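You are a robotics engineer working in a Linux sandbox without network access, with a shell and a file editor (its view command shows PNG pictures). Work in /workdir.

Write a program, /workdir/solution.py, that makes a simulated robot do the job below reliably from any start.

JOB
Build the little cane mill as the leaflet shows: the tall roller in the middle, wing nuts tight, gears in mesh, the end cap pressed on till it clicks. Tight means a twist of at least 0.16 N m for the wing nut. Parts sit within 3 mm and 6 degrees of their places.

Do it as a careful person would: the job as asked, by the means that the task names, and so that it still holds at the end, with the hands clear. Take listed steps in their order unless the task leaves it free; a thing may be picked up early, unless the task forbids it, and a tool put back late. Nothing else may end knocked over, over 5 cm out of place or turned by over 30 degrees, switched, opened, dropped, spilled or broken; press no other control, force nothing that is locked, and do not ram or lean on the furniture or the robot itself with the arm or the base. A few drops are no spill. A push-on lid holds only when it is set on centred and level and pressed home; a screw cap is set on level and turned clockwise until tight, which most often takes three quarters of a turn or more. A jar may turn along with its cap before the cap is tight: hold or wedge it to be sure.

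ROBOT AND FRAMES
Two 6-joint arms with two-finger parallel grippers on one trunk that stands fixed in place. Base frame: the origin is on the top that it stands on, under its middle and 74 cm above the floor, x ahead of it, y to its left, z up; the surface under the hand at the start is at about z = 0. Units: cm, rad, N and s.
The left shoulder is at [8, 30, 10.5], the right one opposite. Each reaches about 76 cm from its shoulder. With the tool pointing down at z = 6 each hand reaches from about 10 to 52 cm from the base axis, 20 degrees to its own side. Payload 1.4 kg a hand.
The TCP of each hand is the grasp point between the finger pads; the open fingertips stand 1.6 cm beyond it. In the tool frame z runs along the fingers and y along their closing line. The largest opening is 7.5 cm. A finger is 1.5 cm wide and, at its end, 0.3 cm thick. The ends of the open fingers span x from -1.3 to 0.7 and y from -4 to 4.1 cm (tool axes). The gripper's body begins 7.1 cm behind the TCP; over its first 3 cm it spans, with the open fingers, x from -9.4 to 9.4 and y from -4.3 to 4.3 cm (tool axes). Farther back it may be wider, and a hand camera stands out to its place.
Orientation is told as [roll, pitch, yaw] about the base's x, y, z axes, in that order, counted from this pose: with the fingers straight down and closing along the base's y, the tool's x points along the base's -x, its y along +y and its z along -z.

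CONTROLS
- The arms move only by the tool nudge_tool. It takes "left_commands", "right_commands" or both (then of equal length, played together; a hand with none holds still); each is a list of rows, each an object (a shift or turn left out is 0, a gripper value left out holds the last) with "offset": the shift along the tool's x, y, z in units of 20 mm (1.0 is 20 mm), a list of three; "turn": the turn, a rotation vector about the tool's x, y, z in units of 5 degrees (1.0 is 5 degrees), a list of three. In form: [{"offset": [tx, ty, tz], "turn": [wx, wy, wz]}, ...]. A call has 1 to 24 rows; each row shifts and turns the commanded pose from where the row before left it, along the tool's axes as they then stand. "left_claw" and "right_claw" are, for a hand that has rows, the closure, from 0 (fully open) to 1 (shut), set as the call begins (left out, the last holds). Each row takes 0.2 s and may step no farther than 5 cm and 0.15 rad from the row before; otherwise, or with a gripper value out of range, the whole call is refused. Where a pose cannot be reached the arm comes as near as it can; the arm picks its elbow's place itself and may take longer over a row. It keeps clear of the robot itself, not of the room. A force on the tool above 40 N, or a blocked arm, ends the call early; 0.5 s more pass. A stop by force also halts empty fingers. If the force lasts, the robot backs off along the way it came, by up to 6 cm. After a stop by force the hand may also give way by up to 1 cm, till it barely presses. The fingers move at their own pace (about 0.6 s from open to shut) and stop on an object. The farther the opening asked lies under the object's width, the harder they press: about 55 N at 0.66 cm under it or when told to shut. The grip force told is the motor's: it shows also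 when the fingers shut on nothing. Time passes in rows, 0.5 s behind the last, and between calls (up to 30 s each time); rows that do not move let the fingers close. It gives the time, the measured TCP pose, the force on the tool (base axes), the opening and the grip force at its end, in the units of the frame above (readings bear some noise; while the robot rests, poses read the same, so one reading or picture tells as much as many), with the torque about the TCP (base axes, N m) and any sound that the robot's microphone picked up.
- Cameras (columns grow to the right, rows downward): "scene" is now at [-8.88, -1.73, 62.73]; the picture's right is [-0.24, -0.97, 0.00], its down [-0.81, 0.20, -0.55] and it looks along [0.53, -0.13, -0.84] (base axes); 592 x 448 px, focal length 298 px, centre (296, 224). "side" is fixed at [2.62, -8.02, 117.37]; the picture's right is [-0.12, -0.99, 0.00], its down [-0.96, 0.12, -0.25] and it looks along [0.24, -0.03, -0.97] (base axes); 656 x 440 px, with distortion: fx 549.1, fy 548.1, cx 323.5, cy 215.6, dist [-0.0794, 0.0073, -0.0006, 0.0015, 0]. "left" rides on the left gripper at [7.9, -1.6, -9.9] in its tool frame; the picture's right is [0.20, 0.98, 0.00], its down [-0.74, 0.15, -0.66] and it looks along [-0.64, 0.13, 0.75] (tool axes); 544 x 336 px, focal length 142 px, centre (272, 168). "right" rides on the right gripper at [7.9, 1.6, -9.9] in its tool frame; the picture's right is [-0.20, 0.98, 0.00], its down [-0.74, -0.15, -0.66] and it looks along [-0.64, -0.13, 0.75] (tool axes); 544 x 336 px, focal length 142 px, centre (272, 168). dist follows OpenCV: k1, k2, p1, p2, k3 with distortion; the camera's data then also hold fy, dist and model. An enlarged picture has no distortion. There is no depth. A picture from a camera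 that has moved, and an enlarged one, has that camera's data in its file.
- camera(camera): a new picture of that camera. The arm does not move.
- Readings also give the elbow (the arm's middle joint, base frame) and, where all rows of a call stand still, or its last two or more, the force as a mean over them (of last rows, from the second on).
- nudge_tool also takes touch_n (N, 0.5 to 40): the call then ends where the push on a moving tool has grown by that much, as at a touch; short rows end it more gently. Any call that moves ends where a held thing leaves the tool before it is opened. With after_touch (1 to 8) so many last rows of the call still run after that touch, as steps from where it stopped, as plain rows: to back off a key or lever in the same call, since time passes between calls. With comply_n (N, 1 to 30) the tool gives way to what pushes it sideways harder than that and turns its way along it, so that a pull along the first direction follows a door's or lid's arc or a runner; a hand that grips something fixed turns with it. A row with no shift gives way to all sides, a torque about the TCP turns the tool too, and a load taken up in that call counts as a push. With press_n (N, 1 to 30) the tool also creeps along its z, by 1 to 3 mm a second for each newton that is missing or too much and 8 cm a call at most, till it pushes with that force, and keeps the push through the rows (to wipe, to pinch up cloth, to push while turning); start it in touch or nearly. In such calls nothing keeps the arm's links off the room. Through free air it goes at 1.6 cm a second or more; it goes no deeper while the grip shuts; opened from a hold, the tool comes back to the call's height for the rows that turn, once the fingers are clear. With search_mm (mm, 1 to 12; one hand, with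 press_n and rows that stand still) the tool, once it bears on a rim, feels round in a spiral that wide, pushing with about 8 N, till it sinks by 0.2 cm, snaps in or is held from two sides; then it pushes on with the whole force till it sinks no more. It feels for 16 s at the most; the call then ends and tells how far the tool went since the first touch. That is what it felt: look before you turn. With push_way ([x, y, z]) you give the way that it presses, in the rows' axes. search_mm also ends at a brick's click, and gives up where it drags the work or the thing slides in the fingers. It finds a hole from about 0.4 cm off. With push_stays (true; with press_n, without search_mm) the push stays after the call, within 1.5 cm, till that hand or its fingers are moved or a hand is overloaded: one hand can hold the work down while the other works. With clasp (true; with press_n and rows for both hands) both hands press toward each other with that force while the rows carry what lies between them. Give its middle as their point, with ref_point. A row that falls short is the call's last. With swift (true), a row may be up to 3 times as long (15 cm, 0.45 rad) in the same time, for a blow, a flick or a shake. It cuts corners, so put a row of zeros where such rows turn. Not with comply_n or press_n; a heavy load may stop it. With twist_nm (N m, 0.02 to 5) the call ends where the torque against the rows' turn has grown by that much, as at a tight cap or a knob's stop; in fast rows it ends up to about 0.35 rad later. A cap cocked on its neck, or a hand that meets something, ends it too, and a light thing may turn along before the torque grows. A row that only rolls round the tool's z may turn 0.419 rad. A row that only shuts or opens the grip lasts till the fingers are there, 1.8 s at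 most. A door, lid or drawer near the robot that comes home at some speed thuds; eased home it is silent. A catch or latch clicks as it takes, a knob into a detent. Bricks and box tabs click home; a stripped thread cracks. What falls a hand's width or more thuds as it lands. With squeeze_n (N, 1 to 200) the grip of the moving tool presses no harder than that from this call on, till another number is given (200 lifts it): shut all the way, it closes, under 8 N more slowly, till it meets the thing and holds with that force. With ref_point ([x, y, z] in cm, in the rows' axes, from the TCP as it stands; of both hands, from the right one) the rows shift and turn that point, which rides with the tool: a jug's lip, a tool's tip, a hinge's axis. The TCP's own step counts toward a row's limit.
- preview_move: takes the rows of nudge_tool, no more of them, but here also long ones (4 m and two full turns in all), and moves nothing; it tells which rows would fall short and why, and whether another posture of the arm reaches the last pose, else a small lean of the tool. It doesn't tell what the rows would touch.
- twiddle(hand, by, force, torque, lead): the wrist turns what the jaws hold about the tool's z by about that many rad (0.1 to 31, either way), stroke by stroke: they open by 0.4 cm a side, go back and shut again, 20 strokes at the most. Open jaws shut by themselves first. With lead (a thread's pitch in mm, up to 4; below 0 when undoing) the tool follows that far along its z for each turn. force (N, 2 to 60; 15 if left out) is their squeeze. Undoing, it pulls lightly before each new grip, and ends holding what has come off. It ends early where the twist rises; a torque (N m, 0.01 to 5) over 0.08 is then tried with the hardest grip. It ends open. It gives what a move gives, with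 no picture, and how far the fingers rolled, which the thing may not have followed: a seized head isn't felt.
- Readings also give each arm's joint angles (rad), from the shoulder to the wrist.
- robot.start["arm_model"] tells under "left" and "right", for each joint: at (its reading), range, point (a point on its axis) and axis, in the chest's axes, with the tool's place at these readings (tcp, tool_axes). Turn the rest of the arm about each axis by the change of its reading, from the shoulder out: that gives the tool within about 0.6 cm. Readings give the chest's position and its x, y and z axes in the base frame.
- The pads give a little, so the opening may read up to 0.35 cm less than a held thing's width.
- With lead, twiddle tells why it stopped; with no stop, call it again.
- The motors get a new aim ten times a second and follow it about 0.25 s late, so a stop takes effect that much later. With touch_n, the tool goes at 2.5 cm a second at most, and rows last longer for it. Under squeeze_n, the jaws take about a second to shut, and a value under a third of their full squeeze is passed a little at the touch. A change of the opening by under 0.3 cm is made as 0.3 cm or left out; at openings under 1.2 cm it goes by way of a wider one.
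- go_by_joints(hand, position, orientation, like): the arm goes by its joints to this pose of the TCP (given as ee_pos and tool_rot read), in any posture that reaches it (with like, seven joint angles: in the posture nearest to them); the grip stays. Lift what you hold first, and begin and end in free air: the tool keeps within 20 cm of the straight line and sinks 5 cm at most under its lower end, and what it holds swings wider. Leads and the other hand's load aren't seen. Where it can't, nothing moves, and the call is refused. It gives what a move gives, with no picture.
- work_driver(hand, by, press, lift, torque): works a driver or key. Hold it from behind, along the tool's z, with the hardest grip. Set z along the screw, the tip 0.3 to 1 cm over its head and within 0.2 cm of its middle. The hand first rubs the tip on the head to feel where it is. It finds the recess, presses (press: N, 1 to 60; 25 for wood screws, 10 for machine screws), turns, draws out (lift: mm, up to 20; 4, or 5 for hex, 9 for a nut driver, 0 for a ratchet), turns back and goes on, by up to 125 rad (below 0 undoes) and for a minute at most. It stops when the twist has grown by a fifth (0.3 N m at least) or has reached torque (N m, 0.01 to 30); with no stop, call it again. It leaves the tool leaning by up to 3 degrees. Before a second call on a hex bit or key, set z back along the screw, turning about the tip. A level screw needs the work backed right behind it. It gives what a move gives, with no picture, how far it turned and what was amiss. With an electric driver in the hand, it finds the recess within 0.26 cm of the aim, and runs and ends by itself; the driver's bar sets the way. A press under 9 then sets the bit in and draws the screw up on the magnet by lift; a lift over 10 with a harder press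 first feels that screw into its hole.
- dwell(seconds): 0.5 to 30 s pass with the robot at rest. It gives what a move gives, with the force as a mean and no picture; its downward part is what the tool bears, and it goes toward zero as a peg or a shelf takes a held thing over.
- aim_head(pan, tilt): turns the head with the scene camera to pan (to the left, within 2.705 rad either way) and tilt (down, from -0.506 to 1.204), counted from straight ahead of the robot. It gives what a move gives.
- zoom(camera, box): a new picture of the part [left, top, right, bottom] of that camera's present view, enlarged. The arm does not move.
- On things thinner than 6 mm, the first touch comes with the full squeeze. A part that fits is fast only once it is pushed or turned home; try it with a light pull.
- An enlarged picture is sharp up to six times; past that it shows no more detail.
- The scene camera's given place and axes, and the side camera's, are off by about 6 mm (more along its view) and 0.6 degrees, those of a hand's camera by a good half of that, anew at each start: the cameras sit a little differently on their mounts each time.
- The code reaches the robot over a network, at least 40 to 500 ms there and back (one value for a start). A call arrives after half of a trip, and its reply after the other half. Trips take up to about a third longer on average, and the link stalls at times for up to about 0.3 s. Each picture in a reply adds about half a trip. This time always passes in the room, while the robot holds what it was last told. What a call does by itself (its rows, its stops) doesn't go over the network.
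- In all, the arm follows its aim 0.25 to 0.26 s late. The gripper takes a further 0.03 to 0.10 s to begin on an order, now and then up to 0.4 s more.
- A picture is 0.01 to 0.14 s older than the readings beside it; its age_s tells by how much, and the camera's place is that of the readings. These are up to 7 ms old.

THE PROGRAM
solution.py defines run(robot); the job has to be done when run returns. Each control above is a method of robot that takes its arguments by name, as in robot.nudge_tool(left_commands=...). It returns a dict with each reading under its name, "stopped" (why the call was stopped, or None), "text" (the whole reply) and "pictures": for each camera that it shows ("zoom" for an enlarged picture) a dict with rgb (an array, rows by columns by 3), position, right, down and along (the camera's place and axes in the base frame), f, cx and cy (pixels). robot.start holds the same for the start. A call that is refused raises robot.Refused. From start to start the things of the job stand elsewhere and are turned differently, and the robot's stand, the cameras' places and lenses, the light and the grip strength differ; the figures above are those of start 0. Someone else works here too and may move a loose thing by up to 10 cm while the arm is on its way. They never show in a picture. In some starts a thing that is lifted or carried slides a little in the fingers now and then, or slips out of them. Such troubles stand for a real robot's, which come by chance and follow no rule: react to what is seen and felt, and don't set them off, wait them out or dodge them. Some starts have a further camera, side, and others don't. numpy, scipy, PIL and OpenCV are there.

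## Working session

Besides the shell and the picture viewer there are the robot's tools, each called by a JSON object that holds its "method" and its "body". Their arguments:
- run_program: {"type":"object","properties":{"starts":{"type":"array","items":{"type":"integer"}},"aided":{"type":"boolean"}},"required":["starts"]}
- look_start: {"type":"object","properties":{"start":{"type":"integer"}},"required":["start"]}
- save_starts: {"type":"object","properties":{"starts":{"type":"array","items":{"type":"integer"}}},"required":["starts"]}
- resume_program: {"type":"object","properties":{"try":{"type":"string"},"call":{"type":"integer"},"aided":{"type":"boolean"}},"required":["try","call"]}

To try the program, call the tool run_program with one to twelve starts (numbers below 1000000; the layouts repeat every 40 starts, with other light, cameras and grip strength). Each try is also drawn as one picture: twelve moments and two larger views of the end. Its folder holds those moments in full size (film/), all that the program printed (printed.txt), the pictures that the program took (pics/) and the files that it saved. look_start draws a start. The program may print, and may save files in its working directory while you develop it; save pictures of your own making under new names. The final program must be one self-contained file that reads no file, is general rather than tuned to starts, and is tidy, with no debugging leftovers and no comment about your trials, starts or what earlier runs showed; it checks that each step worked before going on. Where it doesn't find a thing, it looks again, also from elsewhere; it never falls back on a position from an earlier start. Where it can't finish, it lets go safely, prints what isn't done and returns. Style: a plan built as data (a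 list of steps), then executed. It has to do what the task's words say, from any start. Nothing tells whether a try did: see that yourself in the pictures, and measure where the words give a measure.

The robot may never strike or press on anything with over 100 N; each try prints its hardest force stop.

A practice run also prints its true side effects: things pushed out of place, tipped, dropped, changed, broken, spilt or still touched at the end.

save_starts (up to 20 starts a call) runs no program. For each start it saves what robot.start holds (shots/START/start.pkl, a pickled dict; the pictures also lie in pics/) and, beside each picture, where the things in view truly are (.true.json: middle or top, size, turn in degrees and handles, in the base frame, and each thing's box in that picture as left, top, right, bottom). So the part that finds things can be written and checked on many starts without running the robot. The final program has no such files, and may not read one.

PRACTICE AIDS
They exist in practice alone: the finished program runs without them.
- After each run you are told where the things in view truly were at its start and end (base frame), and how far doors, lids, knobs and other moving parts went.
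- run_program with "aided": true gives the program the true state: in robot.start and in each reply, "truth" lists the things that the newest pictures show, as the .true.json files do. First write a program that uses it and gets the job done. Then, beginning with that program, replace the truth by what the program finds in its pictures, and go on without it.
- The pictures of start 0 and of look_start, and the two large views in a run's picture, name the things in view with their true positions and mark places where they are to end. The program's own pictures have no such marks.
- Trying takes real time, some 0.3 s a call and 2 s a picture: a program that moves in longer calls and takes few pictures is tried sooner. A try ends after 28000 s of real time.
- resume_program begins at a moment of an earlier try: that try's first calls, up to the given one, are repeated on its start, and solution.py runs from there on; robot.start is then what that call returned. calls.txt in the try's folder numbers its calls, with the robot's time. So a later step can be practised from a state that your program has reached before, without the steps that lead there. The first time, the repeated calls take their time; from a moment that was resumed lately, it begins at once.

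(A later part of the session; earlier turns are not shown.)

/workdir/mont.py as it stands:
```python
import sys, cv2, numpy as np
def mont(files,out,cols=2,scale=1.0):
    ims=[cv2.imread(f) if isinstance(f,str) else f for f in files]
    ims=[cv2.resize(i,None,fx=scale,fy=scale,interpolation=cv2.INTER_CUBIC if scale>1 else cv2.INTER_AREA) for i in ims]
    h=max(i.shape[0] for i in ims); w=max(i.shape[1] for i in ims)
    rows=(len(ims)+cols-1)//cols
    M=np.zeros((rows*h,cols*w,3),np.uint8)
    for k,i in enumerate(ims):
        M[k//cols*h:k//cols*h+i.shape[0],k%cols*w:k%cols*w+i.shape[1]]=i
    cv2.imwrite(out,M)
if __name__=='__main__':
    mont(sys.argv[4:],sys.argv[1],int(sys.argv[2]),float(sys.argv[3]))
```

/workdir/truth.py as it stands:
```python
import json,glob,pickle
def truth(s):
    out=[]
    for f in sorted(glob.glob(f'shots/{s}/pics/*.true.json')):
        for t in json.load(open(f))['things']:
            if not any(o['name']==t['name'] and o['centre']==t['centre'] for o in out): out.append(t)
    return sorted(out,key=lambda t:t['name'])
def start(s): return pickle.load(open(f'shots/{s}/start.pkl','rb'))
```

View /workdir/tmp/a.png

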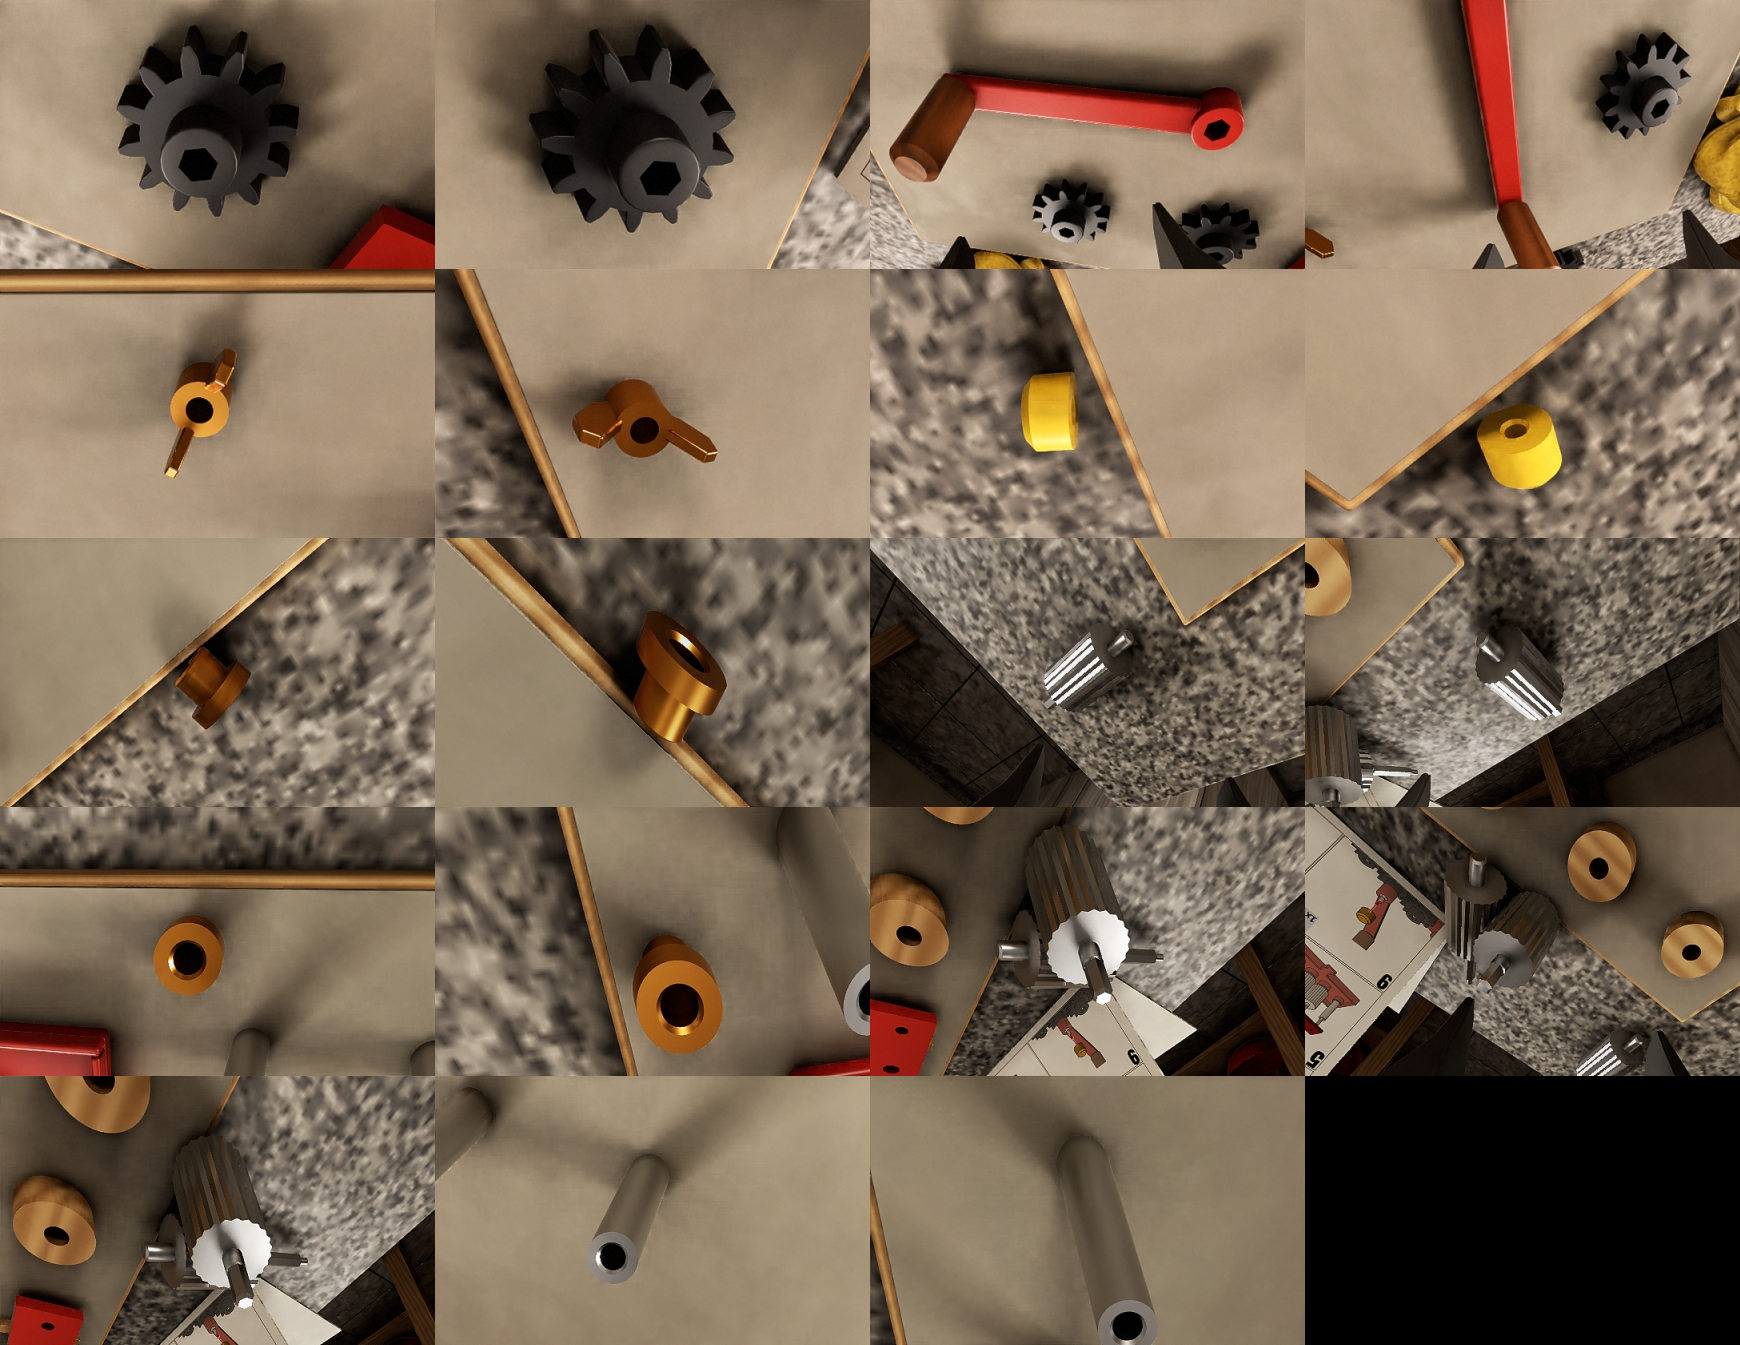

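```bash
cd /workdir; ls; wc -l src/*.py lib.py dev.py truth.py mont.py; cat src/a_geo.py
```

```text
dev.py
exp
lib.py
mont.py
pics
runs
shots
solution.py
src
start0
tmp
truth.py
  172 src/a_geo.py
  152 src/b_shape.py
  244 src/c_fit.py
   51 lib.py
   48 dev.py
    8 truth.py
   12 mont.py
  687 total
import math

import cv2
import numpy as np
from scipy import ndimage, optimize, spatial
from scipy.spatial.transform import Rotation

# ---------------------------------------------------------------- rigid motions (cm, rad)

X, Y, Z = np.eye(3)
DEG = math.pi / 180
TOOL_DOWN = np.diag([-1.0, 1.0, -1.0])


def unit(v):
    v = np.asarray(v, float)
    return v / max(np.linalg.norm(v), 1e-12)


def cross(a, b):
    a, b = np.asarray(a, float), np.asarray(b, float)
    return a[..., [1, 2, 0]] * b[..., [2, 0, 1]] - a[..., [2, 0, 1]] * b[..., [1, 2, 0]]


def rot(v):
    """Rotation matrix of a rotation vector."""
    return cv2.Rodrigues(np.asarray(v, float).reshape(3, 1))[0]


def rotvec(R):
    return Rotation.from_matrix(R[:3, :3]).as_rotvec()


def pose(p=(0, 0, 0), R=None):
    T = np.eye(4)
    T[:3, 3] = p
    if R is not None:
        T[:3, :3] = R
    return T


def spin(angle):
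    return pose(R=rot(Z * angle))


def inv(T):
    return pose(-T[:3, :3].T @ T[:3, 3], T[:3, :3].T)


def apply(T, pts):
    return np.asarray(pts, float) @ T[:3, :3].T + T[:3, 3]


def shifted(T, d):
    return pose(T[:3, 3] + d, T[:3, :3])


def turned(T, v, about):
    """T turned by the rotation vector v round the point `about`."""
    R = rot(v)
    return pose(about + R @ (T[:3, 3] - about), R @ T[:3, :3])


def blend(A, B, s):
    R = A[:3, :3] @ rot(s * rotvec(A[:3, :3].T @ B[:3, :3]))
    return pose(A[:3, 3] + s * (B[:3, 3] - A[:3, 3]), R)


def gap(A, B):
    """Distance and angle between two poses."""
    return np.linalg.norm(A[:3, 3] - B[:3, 3]), np.linalg.norm(rotvec(A[:3, :3].T @ B[:3, :3]))


def swing(a, b):
    """The shortest rotation vector that takes direction a to b."""
    axis = cross(a, b)
    if np.linalg.norm(axis) < 1e-9 and np.dot(a, b) < 0:
        return math.pi * unit(cross(a, X if abs(a[0]) < 0.9 else Y))
    return unit(axis) * math.atan2(np.linalg.norm(axis), np.dot(a, b))


def angle_between(a, b):
    return math.atan2(np.linalg.norm(cross(a, b)), np.dot(a, b))


def wrap(angle, period=2 * math.pi):
    return (angle + period / 2) % period - period / 2


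def heading(v):
    return math.atan2(v[1], v[0])


def frame(p, z, y):
    """Pose at p with the given z axis, its y axis as near to y as can be."""
    z = unit(z)
    x = unit(cross(y, z))
    return pose(p, np.column_stack([x, cross(z, x), z]))


# ---------------------------------------------------------------- the arms' kinematics

ARM_BASE = {"left": np.array([6.0, 30.0, 10.5]), "right": np.array([6.0, -30.0, 10.5])}
SHOULDER_OUT, UPPER_ARM, FOREARM, FOREARM_BEND = 2.0, 26.4, 25.224, 0.2402
WRIST_LINK, HAND_LENGTH, HAND_OFFSET = 7.4, 16.63, 4.4
JOINT_LOW = np.array([-2.58, -1.53, 0.035, -1.535, -1.535, -2.059])
JOINT_HIGH = np.array([2.58, 2.05, 3.05, 1.535, 1.535, 2.059])


def _turns(axis, a):
    R = np.zeros(np.shape(a) + (3, 3))
    i, j = (axis + 1) % 3, (axis + 2) % 3
    R[..., axis, axis] = 1
    R[..., i, i] = R[..., j, j] = np.cos(a)
    R[..., j, i] = np.sin(a)
    R[..., i, j] = -np.sin(a)
    return R


def chain(side, q):
    """Joint points (..., 6, 3), joint axes (..., 6, 3) and the tool pose (..., 4, 4)."""
    q = np.asarray(q, float)
    R1 = _turns(2, q[..., 0])
    out, across = R1[..., 0], R1[..., 1]
    up = np.broadcast_to(Z, out.shape)

    def along(angle):
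        return out * np.sin(angle)[..., None] + up * np.cos(angle)[..., None]

    pitch = q[..., 1] + q[..., 2] + q[..., 3]
    base = np.broadcast_to(ARM_BASE[side], out.shape)
    shoulder = base + SHOULDER_OUT * out
    elbow = shoulder + UPPER_ARM * along(q[..., 1])
    bend = elbow + FOREARM * along(q[..., 1] + q[..., 2] - FOREARM_BEND)
    wrist = bend + WRIST_LINK * along(pitch)
    R4 = R1 @ _turns(1, pitch)
    R = R4 @ _turns(0, q[..., 4]) @ _turns(2, q[..., 5])
    T = np.zeros(q.shape[:-1] + (4, 4))
    T[..., :3, :3], T[..., 3, 3] = R, 1
    T[..., :3, 3] = wrist + HAND_LENGTH * R[..., 2] + HAND_OFFSET * R[..., 0]
    points = np.stack([base, shoulder, elbow, bend, wrist, wrist], -2)
    axes = np.stack([up, across, across, across, R4[..., 0], R[..., 2]], -2)
    return points, axes, T


def joints_for(side, T):
    """Joint angles (..., 6) for tool poses (..., 4, 4), and how far inside their limits they lie."""
    x, z = T[..., :3, 0], T[..., :3, 2]
    w = T[..., :3, 3] - HAND_LENGTH * z - HAND_OFFSET * x - ARM_BASE[side]
    q1 = np.arctan2(w[..., 1], w[..., 0])
    c, s = np.cos(q1), np.sin(q1)
    pitch = np.arctan2(z[..., 0] * c + z[..., 1] * s, z[..., 2]) % (2 * math.pi)
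    pitch = np.where(pitch > 5.5, pitch - 2 * math.pi, pitch)
    q5 = np.arcsin(np.clip(z[..., 0] * s - z[..., 1] * c, -1, 1))
    r = np.hypot(w[..., 0], w[..., 1]) - SHOULDER_OUT - WRIST_LINK * np.sin(pitch)
    h = w[..., 2] - WRIST_LINK * np.cos(pitch)
    fold = (r * r + h * h - UPPER_ARM ** 2 - FOREARM ** 2) / (2 * UPPER_ARM * FOREARM)
    knee = np.arccos(np.clip(fold, -1, 1))
    q2 = np.arctan2(r, h) - np.arctan2(FOREARM * np.sin(knee), UPPER_ARM + FOREARM * np.cos(knee))
    q3 = knee + FOREARM_BEND
    R5 = _turns(2, q1) @ _turns(1, pitch) @ _turns(0, q5)
    q6 = np.arctan2((R5[..., 1] * x).sum(-1), (R5[..., 0] * x).sum(-1))
    q = np.stack([q1, q2, q3, pitch - q2 - q3, q5, q6], -1)
    room = np.minimum(q - JOINT_LOW, JOINT_HIGH - q).min(-1)
    return q, np.minimum(room, np.where(fold < 1, knee - 0.25, -fold))


def read_pose(reply, side):
    R = Rotation.from_euler("xyz", reply[side + "_tool_rot"]).as_matrix() @ TOOL_DOWN
    return pose(reply[side + "_ee_pos"], R)
```

```bash
cd /workdir; cat src/b_shape.py src/c_fit.py
```

```text
# ---------------------------------------------------------------- shapes: solids and their edges

GREY, COLOURED, OUTLINE = 0, 1, 2
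CHANNEL_WEIGHTS = np.array([[1.0, 1.0, 1.0], [0.45, 1.6, 1.6], [0.1, 1.8, 0.6]], np.float32)


class Shape:
    """A union of cylinders and convex blocks, with the edges that a picture shows of it."""

    def __init__(self, step=0.12, paint=GREY):
        self.step, self.paint = step, paint
        self.samples, self.sides, self.rods, self.blocks, self.corners = [], [], [], [], []

    def _add(self, pts, dirs, paint=None, mouth=(0, 0, 0, 0)):
        tail = np.tile([*mouth, self.paint if paint is None else paint], (len(pts), 1))
        self.samples.append(np.hstack([pts, np.broadcast_to(dirs, pts.shape), tail]))

    def line(self, a, b, paint=None):
        a, b = np.asarray(a, float), np.asarray(b, float)
        n = max(1, round(np.linalg.norm(b - a) / self.step))
        self._add(a + np.outer((np.arange(n) + 0.5) / n, b - a), unit(b - a), paint)

    def loop(self, pts, paint=None):
        for a, b in zip(pts, np.roll(pts, -1, 0)):
            self.line(a, b, paint)

    def circle(self, r, z, at=(0, 0), mouth=None, step=None):
        """A round edge; with mouth = (radius, z) it lies in a recess and shows only through that."""
        n = max(16, round(2 * math.pi * r / (step or self.step)))
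        a = (np.arange(n) + 0.5) * 2 * math.pi / n
        c, s = np.cos(a), np.sin(a)
        pts = np.column_stack([at[0] + r * c, at[1] + r * s, np.full(n, z)])
        self._add(pts, np.column_stack([-s, c, 0 * a]), None, (*at, mouth[1], mouth[0]) if mouth else (0, 0, 0, 0))

    def rod(self, a, b, r, solid=True, sides=True, paint=None):
        a, b = np.asarray(a, float), np.asarray(b, float)
        u, length = unit(b - a), np.linalg.norm(b - a)
        if solid:
            self.rods.append([*a, *u, length, r])
        if sides:
            n = max(1, round(length / self.step))
            for s in (np.arange(n) + 0.5) / n:
                self.sides.append([*(a + s * (b - a)), *u, r, self.paint if paint is None else paint])

    def drum(self, r, z0, z1, at=(0, 0), rims=(True, True), sides=True, step=None):
        self.rod((*at, z0), (*at, z1), r, sides=sides)
        for z, drawn in zip((z0, z1), rims):
            if drawn:
                self.circle(r, z, at, step=step)

    def block(self, bottom, top, edges=True):
        """A convex solid between two faces whose corners match."""
        bottom, top = np.asarray(bottom, float), np.asarray(top, float)
        corners = np.vstack([bottom, top])
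        planes = np.unique(np.round(spatial.ConvexHull(corners).equations, 4), axis=0)
        self.blocks.append(planes)
        self.corners.append(corners)
        if edges:
            self.loop(bottom)
            self.loop(top)
            for a, b in zip(bottom, top):
                self.line(a, b)

    def prism(self, outline, z0, z1, edges=True):
        self.block([(*p, z0) for p in outline], [(*p, z1) for p in outline], edges)

    def box(self, x0, x1, y0, y1, z0, z1, edges=True):
        self.prism([(x0, y0), (x1, y0), (x1, y1), (x0, y1)], z0, z1, edges)

    def finish(self):
        self.samples = np.vstack(self.samples) if self.samples else np.zeros((0, 11))
        self.sides, self.rods = np.reshape(self.sides, (-1, 8)), np.reshape(self.rods, (-1, 8))
        most = max([len(b) for b in self.blocks], default=1)
        self.blocks = np.reshape([np.resize(b, (most, 4)) for b in self.blocks], (-1, most, 4))
        a, u, length, r = self.rods[:, :3], self.rods[:, 3:6], self.rods[:, 6:7], self.rods[:, 7:]
        rim = r * np.sqrt(np.maximum(1 - u * u, 0))
        ends = [a + rim, a - rim, a + u * length + rim, a + u * length - rim, self.samples[:, :3]]
        ends = np.vstack(ends + self.corners)
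        self.centre = (ends.min(0) + ends.max(0)) / 2
        self.radius = np.linalg.norm(ends.max(0) - ends.min(0)) / 2
        return self

    def crossed(self, start, way, grow=-0.03, ahead=1.0):
        """Which of the rays start + t * way, 0 < t < ahead, pass through the solid."""
        hit = np.zeros(len(start), bool)
        if len(self.rods):
            a, u, length, r = self.rods[:, :3], self.rods[:, 3:6], self.rods[:, 6], self.rods[:, 7] + grow
            oz, dz = start @ u.T - (a * u).sum(1), way @ u.T
            dz = np.where(abs(dz) < 1e-9, 1e-9, dz)
            A = np.maximum((way * way).sum(1)[:, None] - dz * dz, 1e-9)
            B = (start * way).sum(1)[:, None] - way @ a.T - oz * dz
            C = (start * start).sum(1)[:, None] - 2 * start @ a.T + (a * a).sum(1) - oz * oz - r * r
            root = np.sqrt(np.maximum(B * B - A * C, 0))
            t0, t1 = (-grow - oz) / dz, (length + grow - oz) / dz
            enter = np.maximum(np.maximum((-B - root) / A, np.minimum(t0, t1)), 0)
            leave = np.minimum(np.minimum((-B + root) / A, np.maximum(t0, t1)), ahead)
            hit |= (enter < leave).any(1)
        if len(self.blocks):
            normals = self.blocks[..., :3].reshape(-1, 3)
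            size = (len(start),) + self.blocks.shape[:2]
            out = (start @ normals.T).reshape(size) + self.blocks[..., 3] - grow
            rate = (way @ normals.T).reshape(size)
            rate = np.where(abs(rate) < 1e-9, 1e-9, rate)
            t = -out / rate
            enter = np.where(rate < 0, t, 0).max(2)
            leave = np.where(rate > 0, t, ahead).min(2)
            hit |= (np.maximum(enter, 0) < np.minimum(leave, ahead)).any(1)
        return hit

    def distance(self, pts):
        """How far points lie from the solid (for blocks, at least how far); negative inside."""
        best = np.full(len(pts), np.inf)
        if len(self.rods):
            a, u, length, r = self.rods[:, :3], self.rods[:, 3:6], self.rods[:, 6], self.rods[:, 7]
            z = pts @ u.T - (a * u).sum(1)
            square = (pts * pts).sum(1)[:, None] - 2 * pts @ a.T + (a * a).sum(1) - z * z
            side, end = np.sqrt(np.maximum(square, 0)) - r, np.maximum(-z, z - length)
            d = np.hypot(np.maximum(side, 0), np.maximum(end, 0)) + np.minimum(np.maximum(side, end), 0)
            best = d.min(1)
        if len(self.blocks):
            out = (pts @ self.blocks[..., :3].reshape(-1, 3).T).reshape((len(pts),) + self.blocks.shape[:2])
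            best = np.minimum(best, (out + self.blocks[..., 3]).max(2).min(1))
        return best

    def edges_from(self, eye, thin=1):
        """Points, directions and paints of the edges that an eye (in the shape's frame) sees."""
        S, rods = self.samples[::thin], self.sides[::thin]
        pts, dirs, paints = S[:, :3], S[:, 3:6], S[:, 10]
        start, seen = pts.copy(), np.ones(len(S), bool)
        deep = S[:, 9] > 0
        if deep.any():
            way = eye - pts[deep]
            t = (S[deep, 8] - pts[deep, 2]) / np.where(abs(way[:, 2]) < 1e-6, 1e-6, way[:, 2])
            start[deep] += t[:, None] * way
            seen[deep] = (t > 0) & (np.linalg.norm(start[deep, :2] - S[deep, 6:8], axis=1) < S[deep, 9])
        if len(rods):
            u, r = rods[:, 3:6], rods[:, 6:7]
            e = eye - rods[:, :3]
            e -= (e * u).sum(1)[:, None] * u
            far = np.maximum(np.linalg.norm(e, axis=1)[:, None], 1e-6)
            k = np.minimum(r / far, 1)
            near, aside = rods[:, :3] + r * k * e / far, r * np.sqrt(1 - k * k) * cross(u, e / far)
            limbs = np.vstack([near + aside, near - aside])
            pts, start = np.vstack([pts, limbs]), np.vstack([start, limbs])
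            dirs, paints = np.vstack([dirs, u, u]), np.hstack([paints, rods[:, 7], rods[:, 7]])
            seen = np.hstack([seen, k[:, 0] < 1, k[:, 0] < 1])
        seen &= ~self.crossed(start, eye - start)
        rim = seen & (paints == OUTLINE)
        seen[rim] = ~self.crossed(pts[rim], pts[rim] - eye)
        return pts[seen], dirs[seen], paints[seen].astype(int)


# ---------------------------------------------------------------- fitting shapes to pictures


class View:
    """A picture with the pose C of its camera, and what may hide things in it: (shape, pose) pairs."""

    def __init__(self, picture, C, camera="", covers=()):
        self.rgb = np.ascontiguousarray(picture["rgb"][..., :3])
        self.f, self.centre = picture["f"], np.array([picture["cx"], picture["cy"]]) - 0.5
        self.C, self.camera, self.covers = C, camera, list(covers)
        self.size = np.array(self.rgb.shape[1::-1])
        self._levels = {}

    def level(self, blur):
        """Brightness and two colour differences, smoothed."""
        if blur not in self._levels:
            mix = np.array([[0.33, 0.4, 0.27], [0.6, -0.6, 0.0], [0.25, 0.35, -0.6]], np.float32)
            self._levels[blur] = cv2.GaussianBlur(self.rgb.astype(np.float32) @ mix.T, (0, 0), blur)
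        return self._levels[blur]

    def pixels(self, seen):
        """Pixels of points given in the camera's frame."""
        return self.f * seen[..., :2] / np.maximum(seen[..., 2:], 0.5) + self.centre

    def project(self, pts):
        return self.pixels(apply(inv(self.C), pts))

    def rays(self, uv):
        flat = (np.asarray(uv, float) - self.centre) / self.f
        return np.concatenate([flat, np.ones(flat.shape[:-1] + (1,))], -1) @ self.C[:3, :3].T

    def on_plane(self, uv, z):
        way = self.rays(uv)
        return self.C[:3, 3] + way * ((z - self.C[2, 3]) / way[..., 2])[..., None]

    def inside(self, uv, margin=3):
        return ((uv > margin) & (uv < self.size - 1 - margin)).all(-1)


def camera_pose(picture):
    R = np.column_stack([picture["right"], picture["down"], picture["along"]])
    left, _, right = np.linalg.svd(R)
    return pose(picture["position"], left @ right)


def covered(pts, eye, covers, grow=0.05):
    """Which world points the (shape, pose) pairs hide from the eye."""
    hidden = np.zeros(len(pts), bool)
    if not len(pts):
        return hidden
    way = eye - pts
    square = (way * way).sum(1)
    for shape, T in covers:
        off = apply(T, shape.centre) - pts
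        t = np.clip((off * way).sum(1) / square, 0, 1)
        near = ~hidden & (np.linalg.norm(off - t[:, None] * way, axis=1) < shape.radius + 0.3)
        if near.any():
            lift = pts[near] + way[near] * (0.25 / np.sqrt(square[near]))[:, None]
            hidden[near] = shape.crossed(apply(inv(T), lift), way[near] @ T[:3, :3], grow)
    return hidden


class Unknown:
    """A pose to be found: a first guess, and how far it may shift (cm) and turn (degrees)."""

    def __init__(self, T, shift, turn, axes=None, about=None):
        self.guess = self.T = T
        axes = np.eye(3) if axes is None else axes
        self.about = T[:3, 3] if about is None else np.asarray(about, float)
        self.spread = np.zeros((6, 6))
        self.spread[:3, :3] = axes * shift
        self.spread[3:, 3:] = axes * np.multiply(turn, DEG)

    def at(self, x):
        d = self.spread @ x
        return shifted(turned(self.guess, d[3:], self.about), d[:3])


class Sighting:
    """A shape in a view. Its pose and the camera's are chains of fixed and unknown poses."""

    def __init__(self, view, shape, links, camera=None, covers=(), most=450, weight=1.0):
        self.view, self.shape, self.links = view, shape, links
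        self.camera = camera or [view.C]
        self.covers, self.most, self.weight = list(covers), most, weight

    @staticmethod
    def _product(links):
        T = np.eye(4)
        for link in links:
            T = T @ (link.T if isinstance(link, Unknown) else link)
        return T

    def relative(self):
        return inv(self._product(self.camera)) @ self._product(self.links)

    def trace(self):
        """The visible edge points in the camera's frame, their pixels, normals and paints."""
        view, C, T = self.view, self._product(self.camera), self._product(self.links)
        M = inv(C) @ T
        eye = inv(M)[:3, 3]
        spacing = self.shape.step * view.f / max(np.linalg.norm(eye - self.shape.centre), 5)
        pts, dirs, paints = self.shape.edges_from(eye, max(1, int(2.5 / spacing)))
        seen, dirs = apply(M, pts), dirs @ M[:3, :3].T
        uv = view.pixels(seen)
        along = dirs[:, :2] - seen[:, :2] * dirs[:, 2:] / np.maximum(seen[:, 2:], 0.5)
        length = np.linalg.norm(along, axis=1)
        keep = np.flatnonzero((seen[:, 2] > 2) & view.inside(uv) & (length > 0.2))
        keep = keep[~covered(apply(T, pts[keep]), C[:3, 3], self.covers)]
        keep = keep[~covered(apply(view.C, seen[keep]), view.C[:3, 3], view.covers, 0.15)]
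        if len(keep) > self.most:
            keep = keep[np.linspace(0, len(keep) - 1, self.most).astype(int)]
        along = along[keep] / length[keep, None]
        return seen[keep], uv[keep], np.column_stack([-along[:, 1], along[:, 0]]), paints[keep]


PROFILE = 14


def edge_profiles(view, uv, normals, paints, pitch):
    """How strong an edge of the right direction is at each step along the normals, from 0 to 1."""
    image = view.level(0.7 if pitch < 1.3 else 1.2 if pitch < 2.6 else 2.4)
    steps = np.arange(-PROFILE - 1, PROFILE + 2) * pitch
    along = np.column_stack([normals[:, 1], -normals[:, 0]]) * max(1.6, pitch)
    at = uv[:, None, None] + along[:, None, None] * np.array([-1, 0, 1])[:, None, None]
    at = (at + normals[:, None, None] * steps[:, None]).reshape(len(uv), -1, 2).astype(np.float32)
    strip = cv2.remap(image, at, None, cv2.INTER_LINEAR, borderMode=cv2.BORDER_REPLICATE)
    strip = strip.reshape(len(uv), 3, -1, 3)
    light = strip[:, 1, 1:-1, 0]
    strip = strip * CHANNEL_WEIGHTS[paints][:, None, None]
    across = np.linalg.norm((strip[:, :, 2:] - strip[:, :, :-2]).mean(1), axis=-1) / (2 * min(pitch, 1.5))
    askew = np.linalg.norm(strip[:, 2, 1:-1] - strip[:, 0, 1:-1], axis=-1) / (2 * max(1.6, pitch))
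    clutter = ndimage.uniform_filter1d(askew, 7, axis=1)
    clean = np.maximum(across - 0.7 * askew, 0)
    return across, clean / (clean + 1.5 + 0.02 * light + 1.5 * clutter)


def edge_peaks(across, strength):
    """Sub-step places of the edges along each profile, and their strengths (0 where there is none)."""
    low, mid, high = across[:, :-2], across[:, 1:-1], across[:, 2:]
    peak = (mid >= low) & (mid > high)
    bend = np.where(peak, low - 2 * mid + high, -1) - 1e-6
    places = np.arange(-PROFILE + 1, PROFILE) + np.where(peak, 0.5 * (low - high) / bend, 0)
    nearby = ndimage.maximum_filter1d(mid, 9, axis=1) + 1e-6
    return places, np.where(peak, strength[:, 1:-1] ** 2 * np.sqrt(mid / nearby), 0)


class Fit:
    """Moves the unknown poses till the shapes' edges lie on those of the pictures."""

    def __init__(self, sightings, unknowns):
        self.sightings, self.unknowns = sightings, unknowns
        self.x = np.zeros(6 * len(unknowns))
        self.cov = np.eye(len(self.x))
        self.rng = np.random.default_rng(0)
        self.support, self.counts = [0.0] * len(sightings), [0] * len(sightings)

    def _set(self, x):
        for i, unknown in enumerate(self.unknowns):
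            unknown.T = unknown.at(x[6 * i:6 * i + 6])

    def _twists(self):
        """For each sighting, how its shape moves in the camera's frame with each parameter."""
        now = [inv(s.relative()) for s in self.sightings]
        twists = np.zeros((len(now), 6, len(self.x)))
        for k in range(len(self.x)):
            self._set(self.x + 1e-4 * (np.arange(len(self.x)) == k))
            for i, s in enumerate(self.sightings):
                D = s.relative() @ now[i]
                twists[i, :, k] = D[0, 3], D[1, 3], D[2, 3], D[2, 1], D[0, 2], D[1, 0]
        self._set(self.x)
        return twists * 1e4

    def _measure(self, spread):
        """Edge profiles of all sightings, wide enough for that covariance, and their Jacobians."""
        rows = []
        for i, (s, twist) in enumerate(zip(self.sightings, self._twists())):
            seen, uv, normals, paints = s.trace()
            self.counts[i] = len(uv)
            if not len(uv):
                continue
            push = np.column_stack([normals, -(normals * seen[:, :2]).sum(1) / seen[:, 2]]) * s.view.f / seen[:, 2:]
            J = np.hstack([push, cross(seen, push)]) @ twist
            reach = 2.5 * np.sqrt(((J @ spread) * J).sum(1).mean())
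            pitch = float(np.clip(reach / PROFILE, 0.8, 8))
            places, power = edge_peaks(*edge_profiles(s.view, uv, normals, paints, pitch))
            rows.append((J / pitch, places, power, np.full(len(uv), s.weight), np.full(len(uv), i)))
        return [np.concatenate(column) for column in zip(*rows)] if rows else None

    def _search(self, J, places, power, weight, spread):
        """The best step among random ones, drawn ever closer round the best so far."""
        few = slice(None, None, max(1, len(J) // 500))
        field = np.pad(ndimage.gaussian_filter1d(power[few], 0.9, axis=1) * 2.25, ((0, 0), (1, 1)))
        field = (np.minimum(field, 0.6) * weight[few, None]).astype(np.float32)
        Jf, base = J[few].astype(np.float32), np.arange(len(field))[:, None] * field.shape[1]
        root = np.linalg.cholesky(spread + 1e-9 * np.eye(len(spread)))

        def merit(steps):
            index = np.clip(Jf @ steps.T.astype(np.float32) + PROFILE + 0.5, 0, field.shape[1] - 1).astype(np.int32)
            return field.ravel()[base + index].sum(0) - 0.002 * len(field) * ((self.x + steps) ** 2).sum(1)

        pool = np.vstack([0 * self.x, self.rng.standard_normal((1500, len(self.x))) @ root.T])
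        for scale, kept in ((0.5, 40), (0.3, 20), (0.2, 12), (0.1, 6)):
            best = pool[np.argsort(-merit(pool))[:kept]]
            noise = self.rng.standard_normal((kept * (700 // kept), len(self.x))) @ root.T
            pool = np.vstack([best, np.repeat(best, 700 // kept, 0) + scale * noise])
        return pool[np.argmax(merit(pool))]

    def _settle(self, J, places, power, weight, step, widths):
        for width in widths:
            pull = power * np.exp(-0.5 * ((places - (J @ step)[:, None]) / width) ** 2)
            target = places[np.arange(len(J)), pull.argmax(1)]
            w = weight * pull.max(1) / (pull.max(1) + 0.15) / (2.5 * width) ** 2
            H = J.T @ (J * w[:, None]) + np.eye(len(step))
            step = np.linalg.solve(H, J.T @ (w * target) - self.x)
        self.cov = np.linalg.inv(H)
        return step

    def run(self, scales=(1.0, 0.35, 0.0)):
        """One round for each scale of the search (in units of the first guess's spread; 0: none)."""
        for scale in scales:
            spread = scale ** 2 * np.eye(len(self.x)) + (0 if scale else 0.0)
            measured = self._measure(spread)
            if measured is None:
                break
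            J, places, power, weight, owner = measured
            step = self._search(J, places, power, weight, spread) if scale else 0 * self.x
            step = self._settle(J, places, power, weight, step, (1.6, 1.2, 1.2, 0.9, 0.9, 0.9))
            self.x = self.x + step
            self._set(self.x)
            hits = (np.sqrt(power) * np.exp(-0.5 * ((places - (J @ step)[:, None]) / 1.2) ** 2)).max(1)
            self.support = [hits[owner == i].mean() if n else 0.0 for i, n in enumerate(self.counts)]
        return self

    @property
    def score(self):
        return float(np.dot(self.support, self.counts) / max(sum(self.counts), 1))

    def doubt(self, unknown):
        """The standard deviations of an unknown's shift and turn."""
        i = 6 * self.unknowns.index(unknown)
        return np.sqrt(np.diag(unknown.spread @ self.cov[i:i + 6, i:i + 6] @ unknown.spread.T))
```

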